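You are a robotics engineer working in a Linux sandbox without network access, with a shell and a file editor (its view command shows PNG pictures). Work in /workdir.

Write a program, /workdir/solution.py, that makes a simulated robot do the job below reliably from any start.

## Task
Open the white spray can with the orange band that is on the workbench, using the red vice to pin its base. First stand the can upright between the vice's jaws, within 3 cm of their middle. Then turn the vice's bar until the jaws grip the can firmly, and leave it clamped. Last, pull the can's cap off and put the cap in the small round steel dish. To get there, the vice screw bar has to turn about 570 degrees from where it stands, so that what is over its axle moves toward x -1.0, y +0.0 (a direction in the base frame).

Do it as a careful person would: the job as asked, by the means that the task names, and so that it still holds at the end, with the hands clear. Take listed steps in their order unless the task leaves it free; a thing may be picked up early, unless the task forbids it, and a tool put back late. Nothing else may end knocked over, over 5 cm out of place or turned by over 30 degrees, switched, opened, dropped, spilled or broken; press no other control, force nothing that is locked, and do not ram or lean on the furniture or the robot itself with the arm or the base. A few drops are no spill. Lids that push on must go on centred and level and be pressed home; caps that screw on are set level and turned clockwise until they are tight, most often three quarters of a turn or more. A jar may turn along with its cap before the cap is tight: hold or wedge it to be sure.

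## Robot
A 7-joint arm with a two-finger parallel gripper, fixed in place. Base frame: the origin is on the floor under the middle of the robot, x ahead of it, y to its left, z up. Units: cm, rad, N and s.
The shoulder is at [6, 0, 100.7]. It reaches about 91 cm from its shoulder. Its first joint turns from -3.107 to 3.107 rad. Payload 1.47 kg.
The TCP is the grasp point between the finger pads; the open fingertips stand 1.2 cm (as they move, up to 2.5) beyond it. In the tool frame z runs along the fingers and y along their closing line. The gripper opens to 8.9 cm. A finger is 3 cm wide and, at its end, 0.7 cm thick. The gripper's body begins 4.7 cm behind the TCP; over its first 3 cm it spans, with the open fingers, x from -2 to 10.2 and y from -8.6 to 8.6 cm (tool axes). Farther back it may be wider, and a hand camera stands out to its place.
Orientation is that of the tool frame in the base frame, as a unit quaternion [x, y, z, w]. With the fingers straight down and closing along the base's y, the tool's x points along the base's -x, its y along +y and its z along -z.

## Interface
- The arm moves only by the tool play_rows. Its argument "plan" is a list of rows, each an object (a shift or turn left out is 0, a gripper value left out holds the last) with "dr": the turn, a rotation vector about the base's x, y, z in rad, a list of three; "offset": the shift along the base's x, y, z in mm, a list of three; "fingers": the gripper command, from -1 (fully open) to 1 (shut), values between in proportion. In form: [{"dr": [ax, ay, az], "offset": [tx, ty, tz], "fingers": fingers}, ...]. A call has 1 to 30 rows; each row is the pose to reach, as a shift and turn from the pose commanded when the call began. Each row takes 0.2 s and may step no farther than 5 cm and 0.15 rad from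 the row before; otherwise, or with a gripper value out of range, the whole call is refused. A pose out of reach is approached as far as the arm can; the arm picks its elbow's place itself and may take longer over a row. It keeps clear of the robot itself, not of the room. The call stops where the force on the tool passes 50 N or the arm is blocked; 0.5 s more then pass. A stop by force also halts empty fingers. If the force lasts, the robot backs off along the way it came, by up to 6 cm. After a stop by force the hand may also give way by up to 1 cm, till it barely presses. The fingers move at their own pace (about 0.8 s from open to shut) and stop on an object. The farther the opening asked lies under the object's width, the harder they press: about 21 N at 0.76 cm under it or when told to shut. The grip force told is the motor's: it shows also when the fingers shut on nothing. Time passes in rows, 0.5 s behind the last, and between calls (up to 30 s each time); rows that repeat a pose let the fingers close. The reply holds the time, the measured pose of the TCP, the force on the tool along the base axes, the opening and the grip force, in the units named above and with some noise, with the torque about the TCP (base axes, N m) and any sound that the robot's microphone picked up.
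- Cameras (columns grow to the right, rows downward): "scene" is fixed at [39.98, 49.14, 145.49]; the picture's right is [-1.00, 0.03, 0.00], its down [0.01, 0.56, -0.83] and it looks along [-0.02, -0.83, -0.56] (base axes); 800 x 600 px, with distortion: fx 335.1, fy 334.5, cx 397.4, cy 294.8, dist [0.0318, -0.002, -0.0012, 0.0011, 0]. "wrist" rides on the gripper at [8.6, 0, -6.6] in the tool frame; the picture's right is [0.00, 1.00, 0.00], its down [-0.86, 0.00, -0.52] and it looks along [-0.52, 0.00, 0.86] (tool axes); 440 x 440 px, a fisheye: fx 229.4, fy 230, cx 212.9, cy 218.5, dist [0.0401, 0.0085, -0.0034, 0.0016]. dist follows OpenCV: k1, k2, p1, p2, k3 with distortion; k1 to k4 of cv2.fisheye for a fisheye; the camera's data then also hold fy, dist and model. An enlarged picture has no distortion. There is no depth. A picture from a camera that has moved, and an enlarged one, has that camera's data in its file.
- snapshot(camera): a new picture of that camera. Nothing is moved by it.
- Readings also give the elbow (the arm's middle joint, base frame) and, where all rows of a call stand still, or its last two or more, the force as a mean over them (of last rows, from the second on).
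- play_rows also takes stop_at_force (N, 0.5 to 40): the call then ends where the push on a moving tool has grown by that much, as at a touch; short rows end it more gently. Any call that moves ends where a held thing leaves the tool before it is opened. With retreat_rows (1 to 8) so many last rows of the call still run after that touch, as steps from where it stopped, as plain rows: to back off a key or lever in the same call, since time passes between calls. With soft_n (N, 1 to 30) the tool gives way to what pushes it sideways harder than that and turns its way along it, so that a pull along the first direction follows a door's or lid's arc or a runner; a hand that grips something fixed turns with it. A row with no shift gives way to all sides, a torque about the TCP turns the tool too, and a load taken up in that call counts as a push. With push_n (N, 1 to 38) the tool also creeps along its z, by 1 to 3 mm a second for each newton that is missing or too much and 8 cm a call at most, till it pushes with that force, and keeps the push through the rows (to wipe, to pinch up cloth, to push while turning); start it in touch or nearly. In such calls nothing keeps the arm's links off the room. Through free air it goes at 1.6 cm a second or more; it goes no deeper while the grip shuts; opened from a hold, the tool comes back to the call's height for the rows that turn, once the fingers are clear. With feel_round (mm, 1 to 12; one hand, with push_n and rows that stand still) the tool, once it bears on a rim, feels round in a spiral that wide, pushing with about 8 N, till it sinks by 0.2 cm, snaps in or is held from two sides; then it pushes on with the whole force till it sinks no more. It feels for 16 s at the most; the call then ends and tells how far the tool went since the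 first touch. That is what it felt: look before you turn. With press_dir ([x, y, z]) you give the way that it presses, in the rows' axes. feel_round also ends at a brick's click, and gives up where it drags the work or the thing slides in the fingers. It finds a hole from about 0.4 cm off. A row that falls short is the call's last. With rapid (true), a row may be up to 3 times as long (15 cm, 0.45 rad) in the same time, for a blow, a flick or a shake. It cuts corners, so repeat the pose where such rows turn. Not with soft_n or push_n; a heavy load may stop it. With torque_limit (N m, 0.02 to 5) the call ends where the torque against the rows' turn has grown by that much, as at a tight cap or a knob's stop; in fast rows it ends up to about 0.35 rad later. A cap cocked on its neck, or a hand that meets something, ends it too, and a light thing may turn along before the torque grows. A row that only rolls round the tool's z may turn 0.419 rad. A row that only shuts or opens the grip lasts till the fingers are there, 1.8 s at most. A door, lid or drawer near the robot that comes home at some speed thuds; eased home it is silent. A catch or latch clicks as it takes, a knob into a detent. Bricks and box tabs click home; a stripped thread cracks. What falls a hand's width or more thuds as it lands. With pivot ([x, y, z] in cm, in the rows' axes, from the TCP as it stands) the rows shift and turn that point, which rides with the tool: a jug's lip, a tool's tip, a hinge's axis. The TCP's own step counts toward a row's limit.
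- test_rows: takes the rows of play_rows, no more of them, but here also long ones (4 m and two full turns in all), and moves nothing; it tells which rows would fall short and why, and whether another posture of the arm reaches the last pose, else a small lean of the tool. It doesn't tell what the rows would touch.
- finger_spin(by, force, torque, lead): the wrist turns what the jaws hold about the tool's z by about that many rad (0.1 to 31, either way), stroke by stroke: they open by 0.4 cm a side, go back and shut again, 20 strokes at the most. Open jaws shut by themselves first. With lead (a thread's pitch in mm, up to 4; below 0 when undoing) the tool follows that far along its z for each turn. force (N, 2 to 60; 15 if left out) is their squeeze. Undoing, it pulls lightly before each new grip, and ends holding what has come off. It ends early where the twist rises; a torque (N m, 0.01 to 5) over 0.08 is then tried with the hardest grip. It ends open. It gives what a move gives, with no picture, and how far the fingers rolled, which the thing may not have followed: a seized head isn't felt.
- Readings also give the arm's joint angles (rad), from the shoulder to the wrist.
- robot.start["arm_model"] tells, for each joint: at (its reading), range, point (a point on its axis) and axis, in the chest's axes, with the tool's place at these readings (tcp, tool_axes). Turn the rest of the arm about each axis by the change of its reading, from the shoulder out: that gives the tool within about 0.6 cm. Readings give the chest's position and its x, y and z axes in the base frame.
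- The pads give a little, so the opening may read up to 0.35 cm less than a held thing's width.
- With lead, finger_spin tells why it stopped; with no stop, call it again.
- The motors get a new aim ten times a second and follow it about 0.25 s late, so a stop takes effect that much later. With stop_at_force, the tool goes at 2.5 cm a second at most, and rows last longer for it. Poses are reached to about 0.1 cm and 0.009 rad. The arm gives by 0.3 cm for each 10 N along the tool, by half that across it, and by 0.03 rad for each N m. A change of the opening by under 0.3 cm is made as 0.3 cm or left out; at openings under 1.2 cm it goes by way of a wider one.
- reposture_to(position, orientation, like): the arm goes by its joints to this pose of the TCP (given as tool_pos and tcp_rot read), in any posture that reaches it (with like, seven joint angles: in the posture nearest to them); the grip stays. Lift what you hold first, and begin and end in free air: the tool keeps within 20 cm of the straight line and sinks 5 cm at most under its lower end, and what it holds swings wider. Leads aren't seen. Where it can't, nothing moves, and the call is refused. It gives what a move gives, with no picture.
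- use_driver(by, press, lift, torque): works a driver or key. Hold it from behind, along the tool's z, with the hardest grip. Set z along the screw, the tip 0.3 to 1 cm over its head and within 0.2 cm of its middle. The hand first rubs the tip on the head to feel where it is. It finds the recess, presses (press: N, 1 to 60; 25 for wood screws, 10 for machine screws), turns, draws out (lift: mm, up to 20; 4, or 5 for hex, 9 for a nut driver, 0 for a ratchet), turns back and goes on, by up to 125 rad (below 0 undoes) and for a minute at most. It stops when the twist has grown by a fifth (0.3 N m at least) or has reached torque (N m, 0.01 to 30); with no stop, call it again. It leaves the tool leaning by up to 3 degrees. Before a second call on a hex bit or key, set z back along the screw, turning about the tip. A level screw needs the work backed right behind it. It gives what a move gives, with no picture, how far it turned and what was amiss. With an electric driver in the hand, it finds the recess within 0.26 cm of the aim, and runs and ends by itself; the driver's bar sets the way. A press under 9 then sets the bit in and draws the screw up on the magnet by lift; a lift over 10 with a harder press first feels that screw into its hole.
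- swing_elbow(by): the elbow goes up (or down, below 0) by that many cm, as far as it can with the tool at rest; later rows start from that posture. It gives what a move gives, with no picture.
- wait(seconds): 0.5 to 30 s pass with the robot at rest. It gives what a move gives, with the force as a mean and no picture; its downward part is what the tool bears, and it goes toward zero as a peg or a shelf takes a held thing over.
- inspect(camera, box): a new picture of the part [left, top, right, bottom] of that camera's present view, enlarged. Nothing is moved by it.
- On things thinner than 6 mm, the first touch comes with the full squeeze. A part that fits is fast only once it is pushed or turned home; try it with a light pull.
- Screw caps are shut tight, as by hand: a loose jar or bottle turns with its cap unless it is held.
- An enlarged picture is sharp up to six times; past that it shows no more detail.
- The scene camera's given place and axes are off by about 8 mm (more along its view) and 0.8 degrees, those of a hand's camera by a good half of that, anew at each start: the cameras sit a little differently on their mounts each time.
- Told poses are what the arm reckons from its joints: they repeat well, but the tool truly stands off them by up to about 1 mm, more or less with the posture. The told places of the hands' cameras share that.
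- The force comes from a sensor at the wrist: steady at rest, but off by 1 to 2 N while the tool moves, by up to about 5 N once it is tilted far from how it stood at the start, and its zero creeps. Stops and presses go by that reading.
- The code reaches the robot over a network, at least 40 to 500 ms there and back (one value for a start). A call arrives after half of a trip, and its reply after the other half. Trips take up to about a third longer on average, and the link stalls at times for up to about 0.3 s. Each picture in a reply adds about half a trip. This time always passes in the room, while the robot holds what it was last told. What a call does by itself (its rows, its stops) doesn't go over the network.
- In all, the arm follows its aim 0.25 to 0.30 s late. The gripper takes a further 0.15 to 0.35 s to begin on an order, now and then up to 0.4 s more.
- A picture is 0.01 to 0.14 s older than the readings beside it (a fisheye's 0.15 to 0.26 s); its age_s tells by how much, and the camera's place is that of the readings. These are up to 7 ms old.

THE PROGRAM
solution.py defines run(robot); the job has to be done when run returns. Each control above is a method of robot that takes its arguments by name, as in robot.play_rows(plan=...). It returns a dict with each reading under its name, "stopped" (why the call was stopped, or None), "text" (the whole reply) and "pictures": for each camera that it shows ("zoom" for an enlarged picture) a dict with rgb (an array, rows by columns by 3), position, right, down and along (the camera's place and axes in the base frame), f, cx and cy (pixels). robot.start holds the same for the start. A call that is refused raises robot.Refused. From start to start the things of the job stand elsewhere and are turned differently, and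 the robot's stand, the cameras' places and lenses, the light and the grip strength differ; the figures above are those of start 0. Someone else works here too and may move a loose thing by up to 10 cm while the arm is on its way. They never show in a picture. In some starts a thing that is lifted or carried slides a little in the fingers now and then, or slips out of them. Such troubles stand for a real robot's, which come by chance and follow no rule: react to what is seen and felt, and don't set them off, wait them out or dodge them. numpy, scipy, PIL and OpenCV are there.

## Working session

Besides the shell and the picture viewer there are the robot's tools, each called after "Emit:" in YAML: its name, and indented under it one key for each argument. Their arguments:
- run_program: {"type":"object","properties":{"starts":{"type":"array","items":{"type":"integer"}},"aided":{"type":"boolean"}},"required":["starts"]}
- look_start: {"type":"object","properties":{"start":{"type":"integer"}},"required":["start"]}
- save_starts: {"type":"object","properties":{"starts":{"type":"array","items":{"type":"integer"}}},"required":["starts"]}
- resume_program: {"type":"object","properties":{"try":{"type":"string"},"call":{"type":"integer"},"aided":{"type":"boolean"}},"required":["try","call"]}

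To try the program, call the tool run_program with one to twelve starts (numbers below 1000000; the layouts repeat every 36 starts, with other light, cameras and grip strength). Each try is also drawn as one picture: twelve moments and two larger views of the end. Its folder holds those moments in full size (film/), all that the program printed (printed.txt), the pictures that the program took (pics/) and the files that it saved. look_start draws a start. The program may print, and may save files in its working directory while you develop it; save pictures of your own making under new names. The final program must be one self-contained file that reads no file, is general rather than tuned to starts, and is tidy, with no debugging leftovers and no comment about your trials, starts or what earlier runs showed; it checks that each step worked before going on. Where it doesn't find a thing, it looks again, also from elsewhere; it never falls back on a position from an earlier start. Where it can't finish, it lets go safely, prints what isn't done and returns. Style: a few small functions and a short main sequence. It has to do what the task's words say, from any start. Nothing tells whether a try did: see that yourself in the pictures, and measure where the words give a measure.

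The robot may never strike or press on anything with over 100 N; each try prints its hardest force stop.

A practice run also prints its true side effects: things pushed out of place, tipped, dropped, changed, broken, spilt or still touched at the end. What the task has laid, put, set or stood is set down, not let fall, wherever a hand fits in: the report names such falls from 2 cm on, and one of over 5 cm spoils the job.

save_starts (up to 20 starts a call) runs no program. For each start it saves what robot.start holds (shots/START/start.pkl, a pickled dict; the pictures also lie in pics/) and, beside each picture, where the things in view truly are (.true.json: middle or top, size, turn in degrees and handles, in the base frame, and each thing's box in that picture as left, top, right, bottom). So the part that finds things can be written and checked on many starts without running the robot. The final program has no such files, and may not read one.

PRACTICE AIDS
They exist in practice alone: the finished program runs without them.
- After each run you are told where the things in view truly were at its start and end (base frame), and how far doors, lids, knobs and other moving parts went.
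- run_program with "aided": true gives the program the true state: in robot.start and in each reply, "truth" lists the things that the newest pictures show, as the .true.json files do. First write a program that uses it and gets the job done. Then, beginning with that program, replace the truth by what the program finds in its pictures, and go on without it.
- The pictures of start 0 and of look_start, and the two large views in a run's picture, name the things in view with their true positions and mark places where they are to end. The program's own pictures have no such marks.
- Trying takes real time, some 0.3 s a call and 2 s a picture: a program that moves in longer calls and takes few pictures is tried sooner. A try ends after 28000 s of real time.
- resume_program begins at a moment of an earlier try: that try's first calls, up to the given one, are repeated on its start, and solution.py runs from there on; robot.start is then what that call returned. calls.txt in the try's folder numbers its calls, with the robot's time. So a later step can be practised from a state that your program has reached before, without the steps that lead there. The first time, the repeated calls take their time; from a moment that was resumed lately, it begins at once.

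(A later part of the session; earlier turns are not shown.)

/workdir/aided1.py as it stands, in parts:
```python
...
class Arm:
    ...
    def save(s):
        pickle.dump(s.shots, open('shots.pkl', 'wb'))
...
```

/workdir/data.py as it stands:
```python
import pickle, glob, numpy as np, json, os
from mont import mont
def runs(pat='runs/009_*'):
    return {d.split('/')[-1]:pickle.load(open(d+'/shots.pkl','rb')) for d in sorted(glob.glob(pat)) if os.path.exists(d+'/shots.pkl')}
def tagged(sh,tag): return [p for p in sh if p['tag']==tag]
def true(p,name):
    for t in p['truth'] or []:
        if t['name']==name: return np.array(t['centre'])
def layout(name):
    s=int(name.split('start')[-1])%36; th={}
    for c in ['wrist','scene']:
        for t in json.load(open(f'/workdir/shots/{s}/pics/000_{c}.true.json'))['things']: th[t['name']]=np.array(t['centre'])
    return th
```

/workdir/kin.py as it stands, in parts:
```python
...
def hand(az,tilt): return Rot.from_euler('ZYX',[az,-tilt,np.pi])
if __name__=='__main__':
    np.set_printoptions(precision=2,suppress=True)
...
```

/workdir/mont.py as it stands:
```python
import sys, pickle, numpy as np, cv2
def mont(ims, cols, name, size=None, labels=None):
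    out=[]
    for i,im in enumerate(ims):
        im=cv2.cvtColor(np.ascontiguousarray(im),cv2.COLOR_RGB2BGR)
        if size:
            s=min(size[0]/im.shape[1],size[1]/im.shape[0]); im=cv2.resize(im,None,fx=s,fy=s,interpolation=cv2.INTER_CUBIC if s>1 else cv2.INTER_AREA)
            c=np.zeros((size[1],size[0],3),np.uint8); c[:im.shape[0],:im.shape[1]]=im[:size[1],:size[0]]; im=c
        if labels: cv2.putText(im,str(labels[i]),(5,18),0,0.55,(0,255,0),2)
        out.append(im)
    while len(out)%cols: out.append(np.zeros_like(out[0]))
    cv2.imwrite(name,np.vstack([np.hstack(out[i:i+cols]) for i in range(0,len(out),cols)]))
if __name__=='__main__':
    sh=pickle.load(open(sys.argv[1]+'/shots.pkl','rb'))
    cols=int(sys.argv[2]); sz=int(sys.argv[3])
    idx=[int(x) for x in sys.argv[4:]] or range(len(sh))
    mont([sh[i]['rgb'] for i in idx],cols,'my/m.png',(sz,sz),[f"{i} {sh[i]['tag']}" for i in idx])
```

View /workdir/my/m.png

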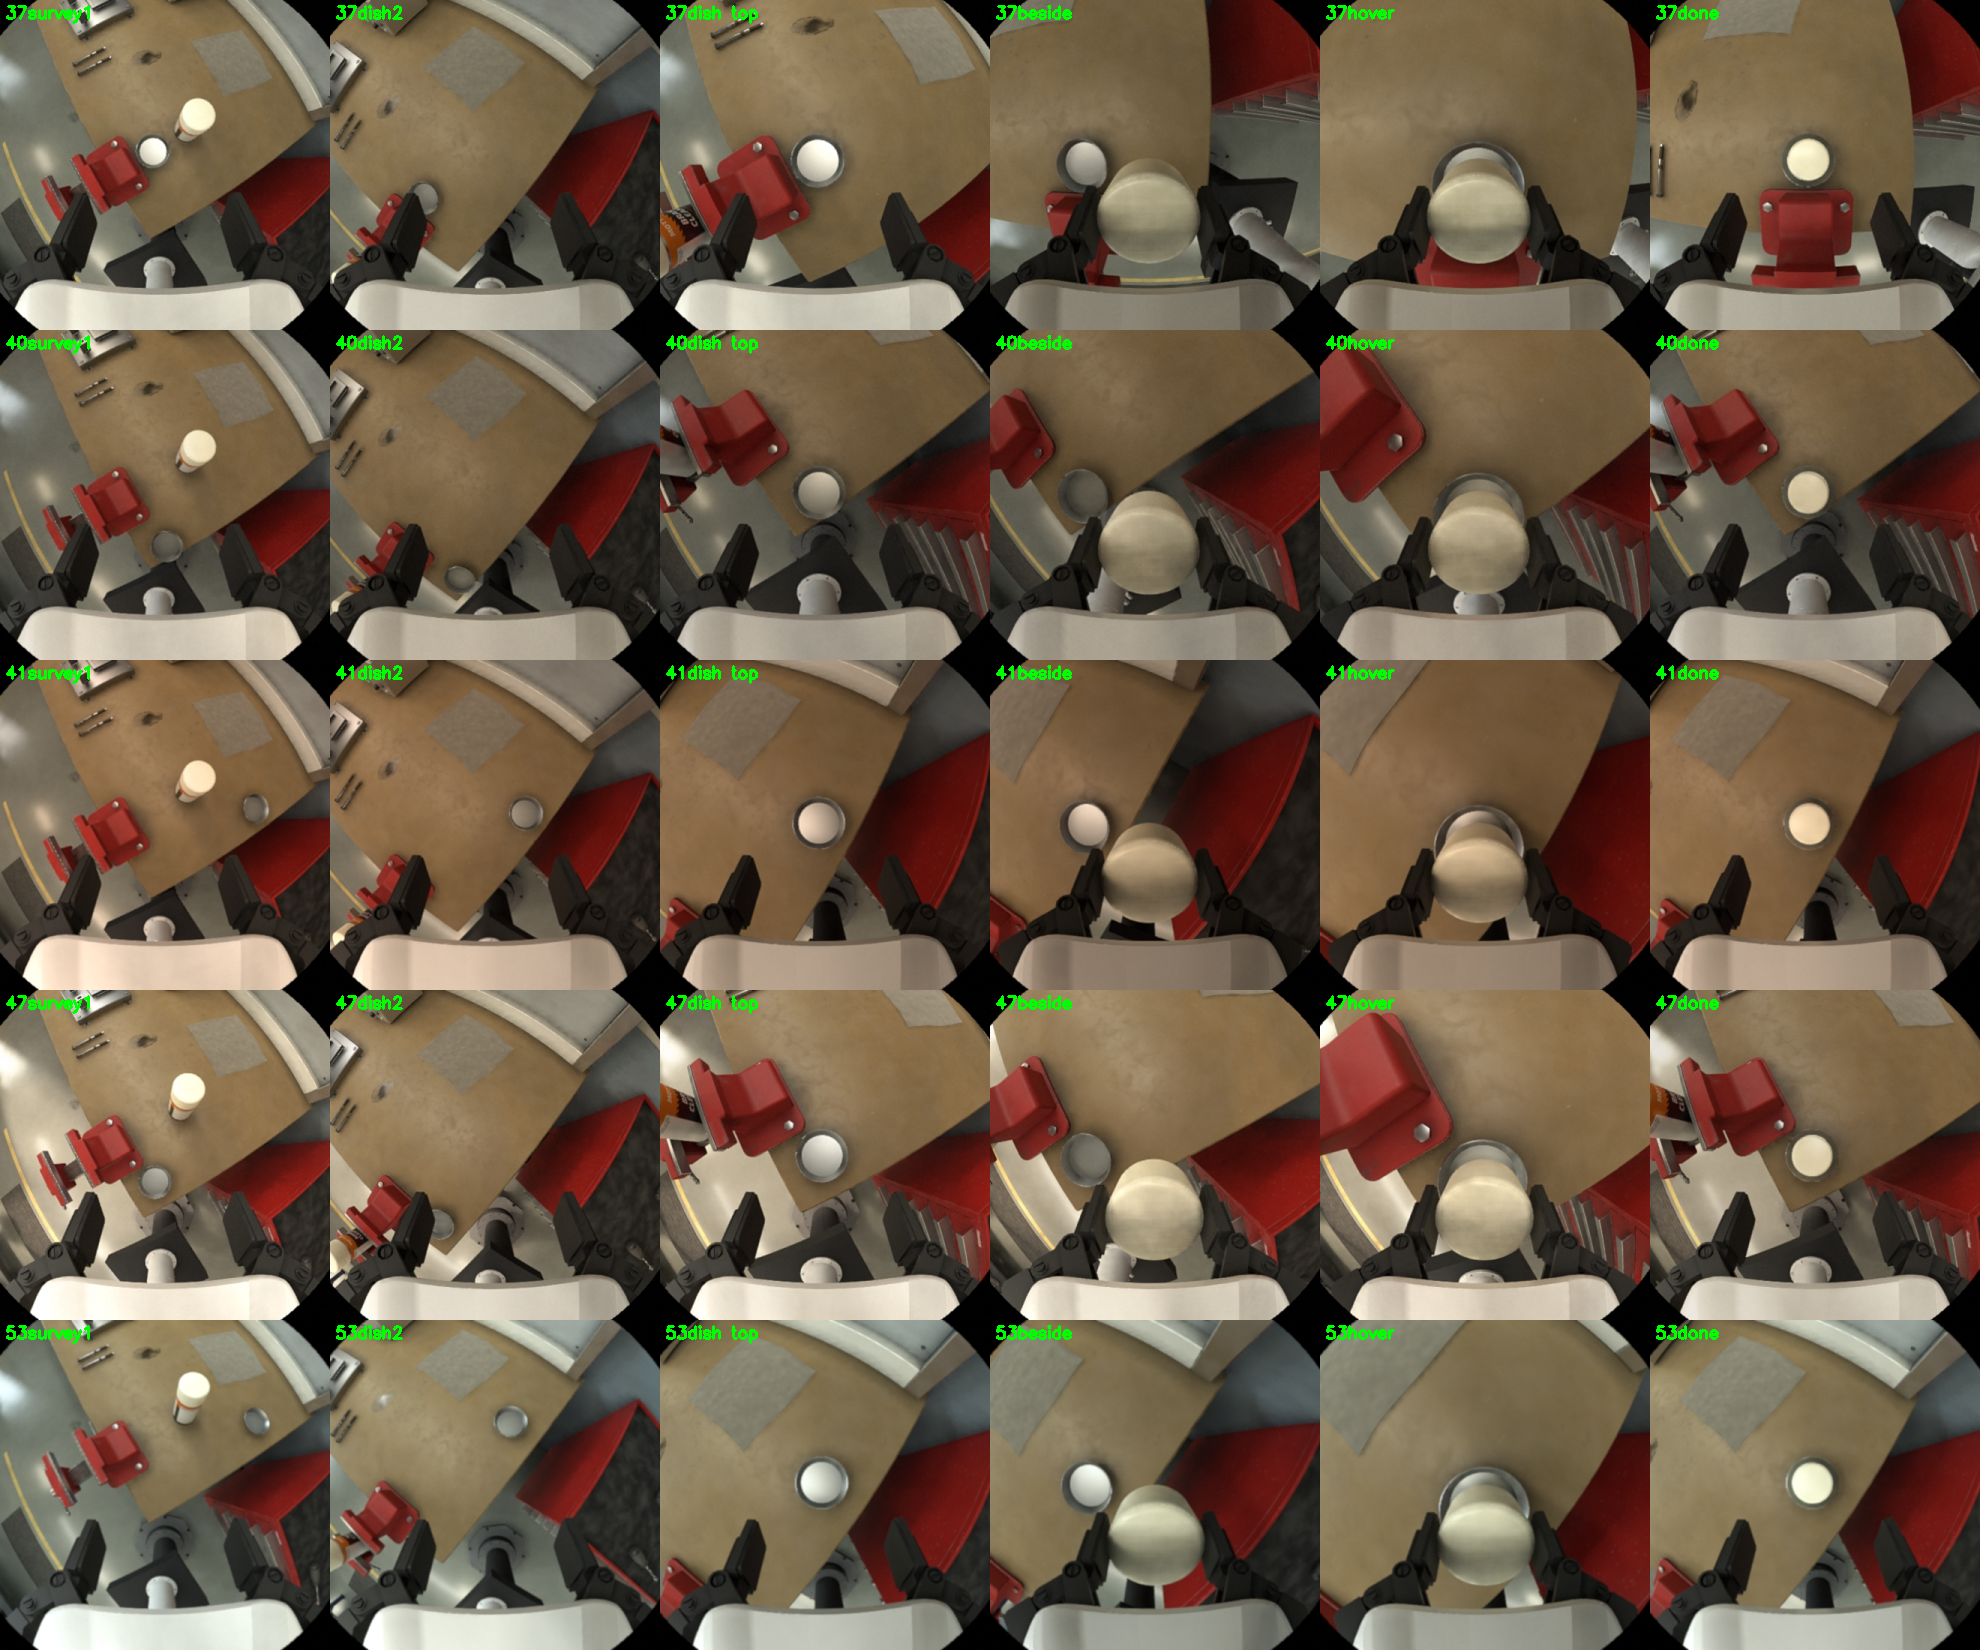

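```bash
cd /workdir; cat >> data.py <<'EOF'
import cv2
from scipy.spatial.transform import Rotation as Rot
def project(p, X):
    A=np.array([p['right'],p['down'],p['along']]); c=(np.asarray(X,float)-p['position'])@A.T
    if p.get('model')=='fisheye':
        r=np.hypot(c[...,0],c[...,1])+1e-9; th=np.arctan2(r,c[...,2]); k=p['dist']; t2=th*th
        s=th*(1+t2*(k[0]+t2*(k[1]+t2*(k[2]+t2*k[3]))))/r
    else: s=1/c[...,2]
    return np.stack([p['cx']+p['f']*s*c[...,0],p['cy']+p.get('fy',p['f'])*s*c[...,1]],-1)
def rect(p,o,ex,ey,w,h,res=0.05,grid=True):
    u,v=np.meshgrid(np.arange(w[0],w[1],res),np.arange(h[0],h[1],res))
    X=np.array(o)+u[...,None]*np.array(ex)+v[...,None]*np.array(ey)
    q=project(p,X).astype(np.float32); im=cv2.remap(p['rgb'],q[...,0],q[...,1],cv2.INTER_CUBIC)
    if grid:
        for a in range(int(np.ceil(w[0])),int(w[1])):
            for b in range(int(np.ceil(h[0])),int(h[1])):
                c=(int(round((a-w[0])/res)),int(round((b-h[0])/res)))
                cv2.circle(im,c,2 if a%5==0 and b%5==0 else 1,(0,255,255) if a%5==0 or b%5==0 else (0,160,0),-1)
                if a%5==0 and b%5==0: cv2.putText(im,f'{a},{b}',(c[0]+3,c[1]-3),0,0.4,(255,255,0),1)
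    return im
EOF
python3 -c "
from data import *
sh=runs('runs/003*')['003_start0']; s6=runs('runs/006_start0')['006_start0']
v=tagged(s6,'vice')
ims=[rect(v[1],[52,-6.4,z],[0,1,0],[1,0,0],(-18,14),(-12,12)) for z in (99.5,89.2,92.6)]
ims+=[rect(sh[10],[52,y,94.2],[-1,0,0],[0,0,-1],(-16,16),(-12,12)) for y in (-0.5,6.3)]
ims+=[rect(sh[5],[48,-6.4,94.2],[0,1,0],[0,0,-1],(-18,14),(-12,12))]
mont(ims,3,'my/m.png',None,['z99.5','z89.2','z92.6','y-0.5','y6.3','x48'])
"
```

```text
(no output)
```

View /workdir/my/m.png

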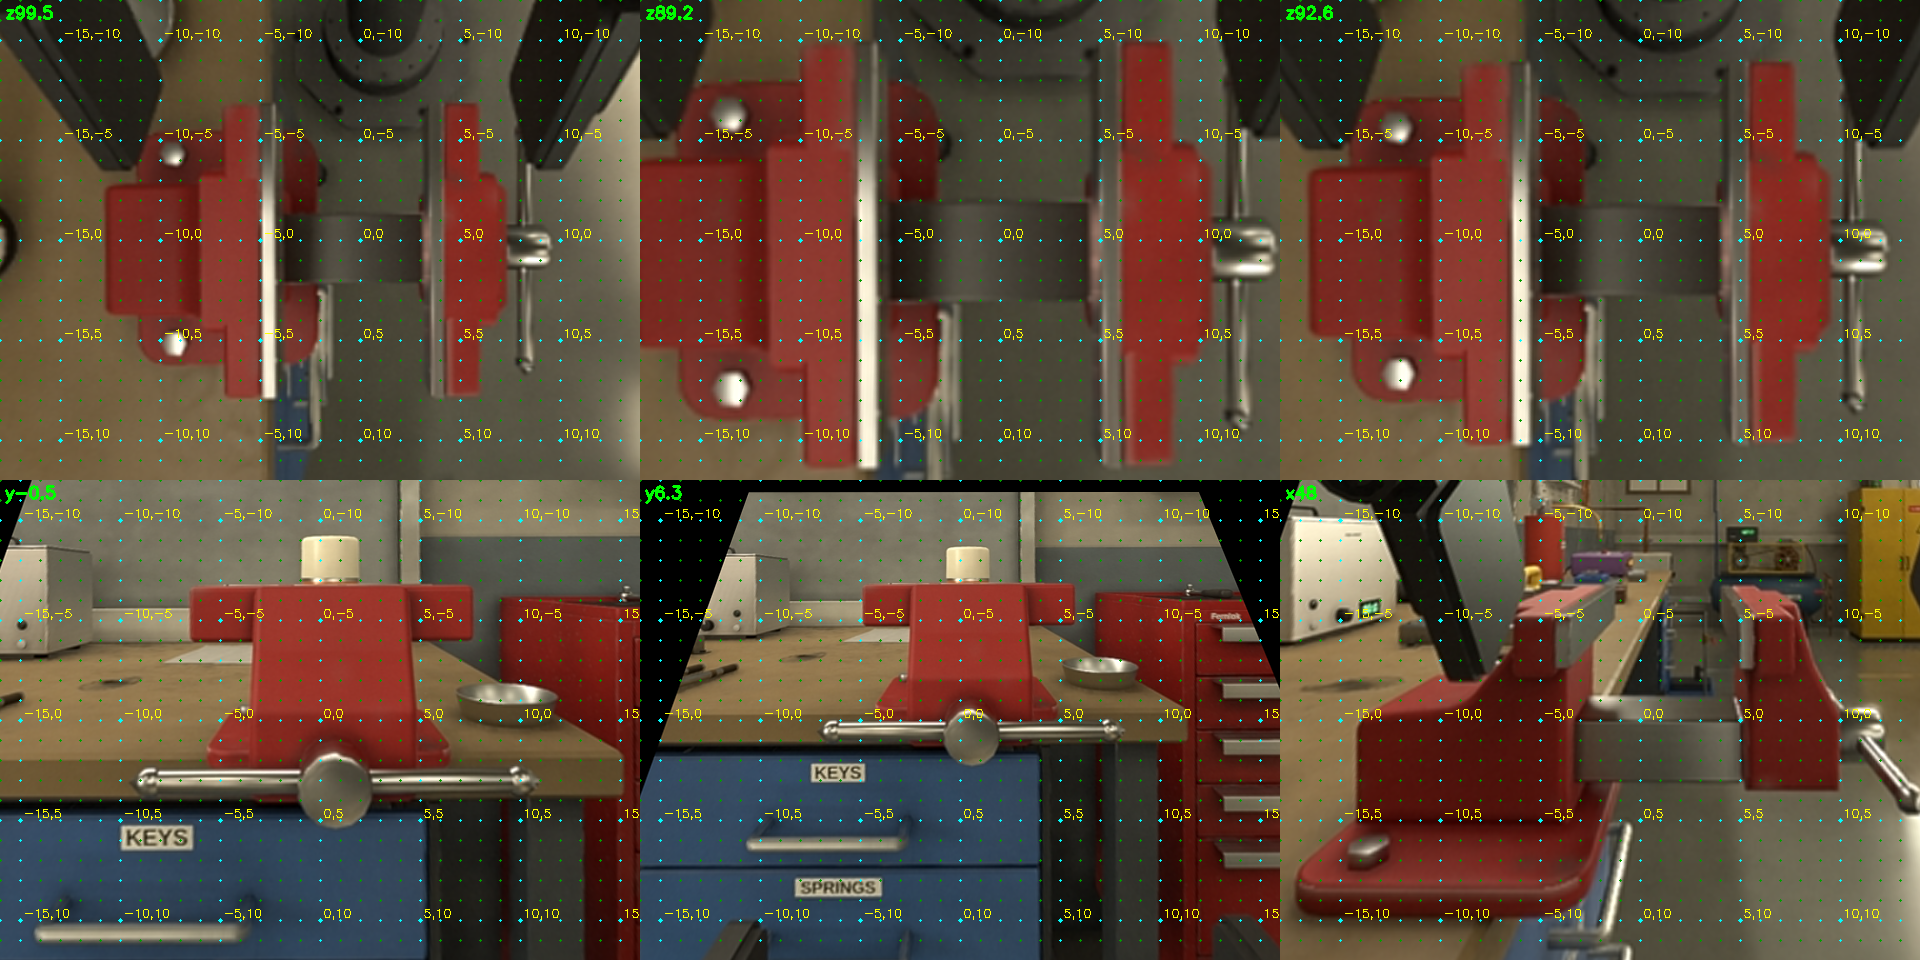

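```bash
cd /workdir; cat > vfit.py <<'EOF'
from data import *
from scipy.optimize import least_squares
from scipy.ndimage import map_coordinates, gaussian_filter1d
np.set_printoptions(precision=2,suppress=True,linewidth=200)
def pix(p,X,m):
    A=np.array([p['right'],p['down'],p['along']]); c=(X-p['position'])@A.T-m[:3]; c=c-np.cross(m[3:],c)
    r=np.hypot(c[...,0],c[...,1])+1e-9; th=np.arctan2(r,c[...,2]); k=p['dist']; t2=th*th
    s=th*(1+t2*(k[0]+t2*(k[1]+t2*(k[2]+t2*k[3]))))/r
    return np.stack([p['cx']+p['f']*s*c[...,0],p['cy']+p['fy']*s*c[...,1]],-1)
def samp(im,q): return map_coordinates(im,[q[...,1],q[...,0]],order=1,mode='nearest')
names='a b L zt W zb A za B C zc'.split()
D0=np.array([4.4,6.0,7.0,6.0,8.0,-5.2,14.2,0.6,15.5,9.5,0.0])
def model(D):
    a,b,L,zt,W,zb,A,za,B,C,zc=D
    E=[((0.5,-a,zt),(6.4,-a,zt),(0,1),7),((0.5,a,zt),(6.4,a,zt),(0,-1),7),((L,-5.5,zt),(L,-4.9,zt),(1,0),3),((L,4.9,zt),(L,5.5,zt),(1,0),3),
       ((4.8,b,zt),(6.4,b,zt),(0,1),3),((6.0,-b,zt),(6.4,-b,zt),(0,-1),2),((W,-13.3,zb),(W,-10.5,zb),(1,0),4),((0.5,-A,za),(3,-A,za),(0,-1),3),((5,-B,zb),(6,-B,zb),(0,-1),2),((2,C,zc),(2.8,C,zc),(0,1),2)]
    P=np.vstack([np.linspace(e[0],e[1],e[3]) for e in E]); N=np.vstack([[(*e[2],0)]*e[3] for e in E]); I=np.concatenate([[i]*e[3] for i,e in enumerate(E)])
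    return np.vstack([P,P*[-1,1,1]]),np.vstack([N,N*[-1,1,1]]),np.r_[I,I]
def edges(p,P,N,m,reach):
    if 'lin' not in p:
        f=p['rgb'].astype(np.float32); p['lin']=cv2.GaussianBlur(f[...,0]-f[...,1],(0,0),0.7); g=cv2.GaussianBlur(f,(0,0),0.7)+8; p['red']=np.log(g[...,0]/g[...,1])
    s=np.arange(-reach,reach+1e-6,0.02); prof=samp(p['lin'],pix(p,P[:,None]+s[:,None]*N[:,None],m))
    g=-gaussian_filter1d(prof,3,axis=1,order=1,mode='nearest'); k=g.argmax(1); X=P+s[k][:,None]*N
    ok=(samp(p['red'],pix(p,X-0.35*N,m))>0.6)&(samp(p['red'],pix(p,X+0.35*N,m))<0.5)&(k>3)&(k<len(s)-4)
    q=pix(p,X,m); t=pix(p,X+0.1*np.cross(N,[0,0,1]),m)-q; n=np.stack([-t[:,1],t[:,0]],1); n/=np.linalg.norm(n,axis=1)[:,None]
    n*=np.sign(((pix(p,X+0.1*N,m)-q)*n).sum(1))[:,None]
    return q,n,ok
PRI=np.array([0.5]*3+[0.008]*3)
def fit(views,v0,D,fixed=False,use=None):
    x=np.r_[v0,np.zeros(6)]; P,N,I=model(D)
    for reach in (2,1,0.5,0.4):
        E=[edges(p,P+x[:3],N,x[3:],reach) for p in views]
        if use is not None: E=[(q,n,ok&np.isin(I,use)) for q,n,ok in E]
        def res(x,P=P): return np.concatenate([((pix(p,P+x[:3],x[3:])-q)*n).sum(1)[ok] for p,(q,n,ok) in zip(views,E)]+[0.5*x[3:]/PRI])
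        if fixed: r=least_squares(lambda m:res(np.r_[v0,m]),x[3:],loss='cauchy',f_scale=2*reach,x_scale=PRI); x=np.r_[v0,r.x]
        else: r=least_squares(res,x,loss='cauchy',f_scale=2*reach,x_scale=np.r_[1,1,1,PRI]); x=r.x
    return x,r.fun[:-6],res,np.concatenate([I[e[2]] for e in E])
if __name__=='__main__':
    R={**runs('runs/006_*'),**runs('runs/009_*')}
    V={k:tagged(sh,'vice')+tagged(sh,'survey1')+tagged(sh,'home') for k,sh in R.items()}; T={k:layout(k)['vice jaw']+[0,-3.6,-0.8] for k in R}
    D=D0.copy()
    for it in range(3):
        F={k:fit(V[k],T[k],D,True) for k in R}
        def tot(y):
            P=model(y[:11])[0]
            return np.concatenate([F[k][2](np.r_[T[k],y[11+6*i:17+6*i]],P) for i,k in enumerate(R)]+[y[:11]-D0])
        r=least_squares(tot,np.concatenate([D]+[F[k][0][3:] for k in R]),loss='cauchy',f_scale=0.6,x_scale='jac',max_nfev=15); D=r.x[:11]; print(dict(zip(names,D.round(2).tolist())),np.median(abs(r.fun)))
    al=[];ai=[]
    for k in R:
        x,f,_,I=fit(V[k],T[k]+[0.7,-0.7,0.5],D); print(k,x[:3]-T[k],x[3:6],np.degrees(x[6:]),len(f),np.median(abs(f)).round(2),(abs(f)>1).mean().round(2)); al.append(f);ai.append(I)
    al=np.concatenate(al);ai=np.concatenate(ai)
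    for i in range(10): print(i,(ai==i).sum(),np.percentile(al[ai==i],[5,25,50,75,95]))
    np.save('my/D.npy',D)
EOF
time python3 vfit.py
```

```text
{'a': 4.4, 'b': 6.1, 'L': 7.01, 'zt': 6.26, 'W': 8.34, 'zb': -5.11, 'A': 14.12, 'za': 1.67, 'B': 15.55, 'C': 9.39, 'zc': 0.31} 0.41367899829736
{'a': 4.42, 'b': 6.13, 'L': 7.01, 'zt': 6.31, 'W': 8.42, 'zb': -4.99, 'A': 14.32, 'za': 1.48, 'B': 15.56, 'C': 9.39, 'zc': 0.36} 0.4538256664813169
{'a': 4.42, 'b': 6.13, 'L': 7.01, 'zt': 6.29, 'W': 8.42, 'zb': -5.0, 'A': 14.32, 'za': 1.47, 'B': 15.55, 'C': 9.42, 'zc': 0.25} 0.450233649941734
006_start0 [-0.06  0.03  0.07] [-0.34  0.61 -0.06] [ 0.2  -0.33  0.22] 332 0.31 0.05
006_start19 [0.03 0.24 0.01] [ 0.38 -0.26 -0.21] [ 0.14  0.19 -0.09] 329 0.3 0.02
006_start3 [-0.03  0.03 -0.04] [ 0.31 -0.17  0.81] [-0.47 -0.28 -0.23] 335 0.22 0.04
006_start30 [0.09 0.1  0.04] [ 0.19 -0.11  0.23] [ 0.15 -0.31 -0.2 ] 333 0.41 0.2
009_start37 [ 0.05  0.24 -0.06] [0.26 0.17 0.34] [-0.63 -0.15  0.29] 322 0.22 0.03
009_start38 [ 0.02  0.23 -0.22] [ 0.09 -0.27  0.72] [ 0.05 -0.13 -0.12] 334 0.33 0.05
009_start40 [-0.02  0.24 -0.08] [0.12 0.12 0.13] [-0.15 -0.01 -0.2 ] 322 0.31 0.1
009_start41 [0.03 0.14 0.02] [ 0.21 -0.   -0.37] [-0.25 -0.13  0.01] 324 0.27 0.03
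009_start43 [0.03 0.14 0.01] [ 0.64 -0.43  1.02] [-0.15 -0.19 -0.25] 330 0.35 0.07
009_start44 [0.1  0.15 0.15] [ 0.27 -0.21  0.66] [-0.03 -0.48  0.02] 329 0.48 0.2
009_start46 [0.08 0.2  0.15] [-0.04 -0.04  0.16] [-0.41  0.1  -0.13] 330 0.35 0.06
009_start47 [-0.02  0.2  -0.04] [-0.03 -0.32 -0.14] [ 0.08 -0.68  0.11] 330 0.28 0.01
009_start48 [-0.08  0.24 -0.08] [0.05 0.27 0.22] [-0.01 -0.01  0.33] 329 0.32 0.05
009_start53 [ 0.04  0.24 -0.04] [-0.23 -0.23 -0.2 ] [-0.67 -0.24  0.41] 323 0.25 0.03
0 971 [-0.92 -0.43 -0.17  0.16  0.47]
1 969 [-0.61 -0.19  0.2   0.62  1.17]
2 372 [-0.54 -0.19  0.03  0.31  0.67]
3 365 [-0.68 -0.18  0.03  0.28  0.76]
4 383 [-0.49 -0.02  0.14  0.31  0.57]
5 214 [-0.94 -0.18  0.    0.18  0.57]
6 509 [-0.76 -0.35 -0.04  0.24  0.62]
7 336 [-1.13 -0.71 -0.53 -0.25  0.25]
8 247 [-0.99 -0.59 -0.33 -0.13  0.13]
9 236 [-1.02  0.24  0.45  0.72  1.05]
real	0m31.610s
user	0m36.351s
sys	0m0.575s
```

```bash
cd /workdir; sed -i 's/\[0,-3.6,-0.8\]/[0,-3.4,-0.8]/; s/len(f),np.median(abs(f)).round(2),/len(f),np.median(f).round(2),np.median(abs(f-np.median(f))).round(2),/' vfit.py; python3 vfit.py | tail -25
```

```text
{'a': 4.46, 'b': 6.18, 'L': 7.06, 'zt': 6.22, 'W': 8.47, 'zb': -4.99, 'A': 15.15, 'za': 0.3, 'B': 15.73, 'C': 9.12, 'zc': 1.02} 0.338047017945117
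006_start0 [-0.06 -0.16  0.1 ] [-0.46  0.64 -0.22] [ 0.24 -0.07  0.24] 337 -0.01 0.22 0.03
006_start19 [0.03 0.06 0.05] [ 0.26 -0.27 -0.41] [ 0.11  0.46 -0.07] 335 0.0 0.21 0.03
006_start3 [-0.03 -0.15  0.02] [ 0.21 -0.18  0.62] [-0.49 -0.05 -0.2 ] 343 -0.0 0.2 0.02
006_start30 [ 0.1  -0.09  0.07] [ 0.1  -0.1   0.05] [ 0.16 -0.11 -0.18] 339 -0.03 0.34 0.17
009_start37 [ 0.05  0.06 -0.04] [0.13 0.2  0.18] [-0.56  0.14  0.38] 322 0.0 0.2 0.01
009_start38 [ 0.03  0.05 -0.17] [-0.03 -0.27  0.52] [ 0.05  0.14 -0.11] 332 -0.01 0.19 0.04
009_start40 [-0.02  0.07 -0.03] [-0.04  0.14 -0.09] [-0.13  0.31 -0.11] 323 0.03 0.28 0.07
009_start41 [ 0.03 -0.04  0.04] [ 0.07  0.04 -0.55] [-0.16  0.16  0.04] 324 0.0 0.18 0.01
009_start43 [ 0.03 -0.04  0.03] [ 0.54 -0.41  0.85] [-0.09  0.06 -0.25] 331 0.0 0.36 0.06
009_start44 [ 0.09 -0.03  0.14] [ 0.17 -0.16  0.52] [ 0.11 -0.23  0.01] 334 0.0 0.37 0.2
009_start46 [0.08 0.02 0.21] [-0.19  0.01 -0.05] [-0.31  0.42 -0.18] 337 -0.02 0.32 0.05
009_start47 [-0.02  0.02 -0.01] [-0.17 -0.3  -0.33] [ 0.12 -0.37  0.14] 330 0.0 0.19 0.0
009_start48 [-0.09  0.06 -0.04] [-0.06  0.27  0.02] [-0.03  0.24  0.35] 335 -0.01 0.27 0.05
009_start53 [0.04 0.06 0.  ] [-0.37 -0.24 -0.4 ] [-0.69  0.04  0.44] 330 0.0 0.2 0.04
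0 970 [-0.78 -0.35 -0.01  0.18  0.54]
1 970 [-0.62 -0.34  0.09  0.56  1.15]
2 372 [-0.6  -0.22 -0.06  0.14  0.54]
3 363 [-0.71 -0.2  -0.01  0.19  0.61]
4 383 [-0.46 -0.01  0.17  0.35  0.57]
5 214 [-1.03 -0.39 -0.19  0.    0.32]
6 508 [-0.69 -0.24  0.    0.24  0.61]
7 386 [-1.47 -0.26 -0.01  0.17  0.52]
8 247 [-0.63 -0.22  0.01  0.14  0.39]
9 239 [-1.16 -0.17  0.07  0.2   0.58]
```

```bash
cd /workdir; python3 -c "
from data import *
ims=[];lab=[]
for s in range(36):
    d=pickle.load(open(f'shots/{s}/start.pkl','rb')); p=d['pictures']['scene']; L=layout(f'start{s}')
    ims.append(rect(p,[L['vice jaw'][0],L['vice jaw'][1],88],[-1,0,0],[0,1,0],(-25,30),(-70,0),0.27,False)); lab.append(s)
mont(ims,9,'my/m.png',None,lab)
"
```

```text
(no output)
```

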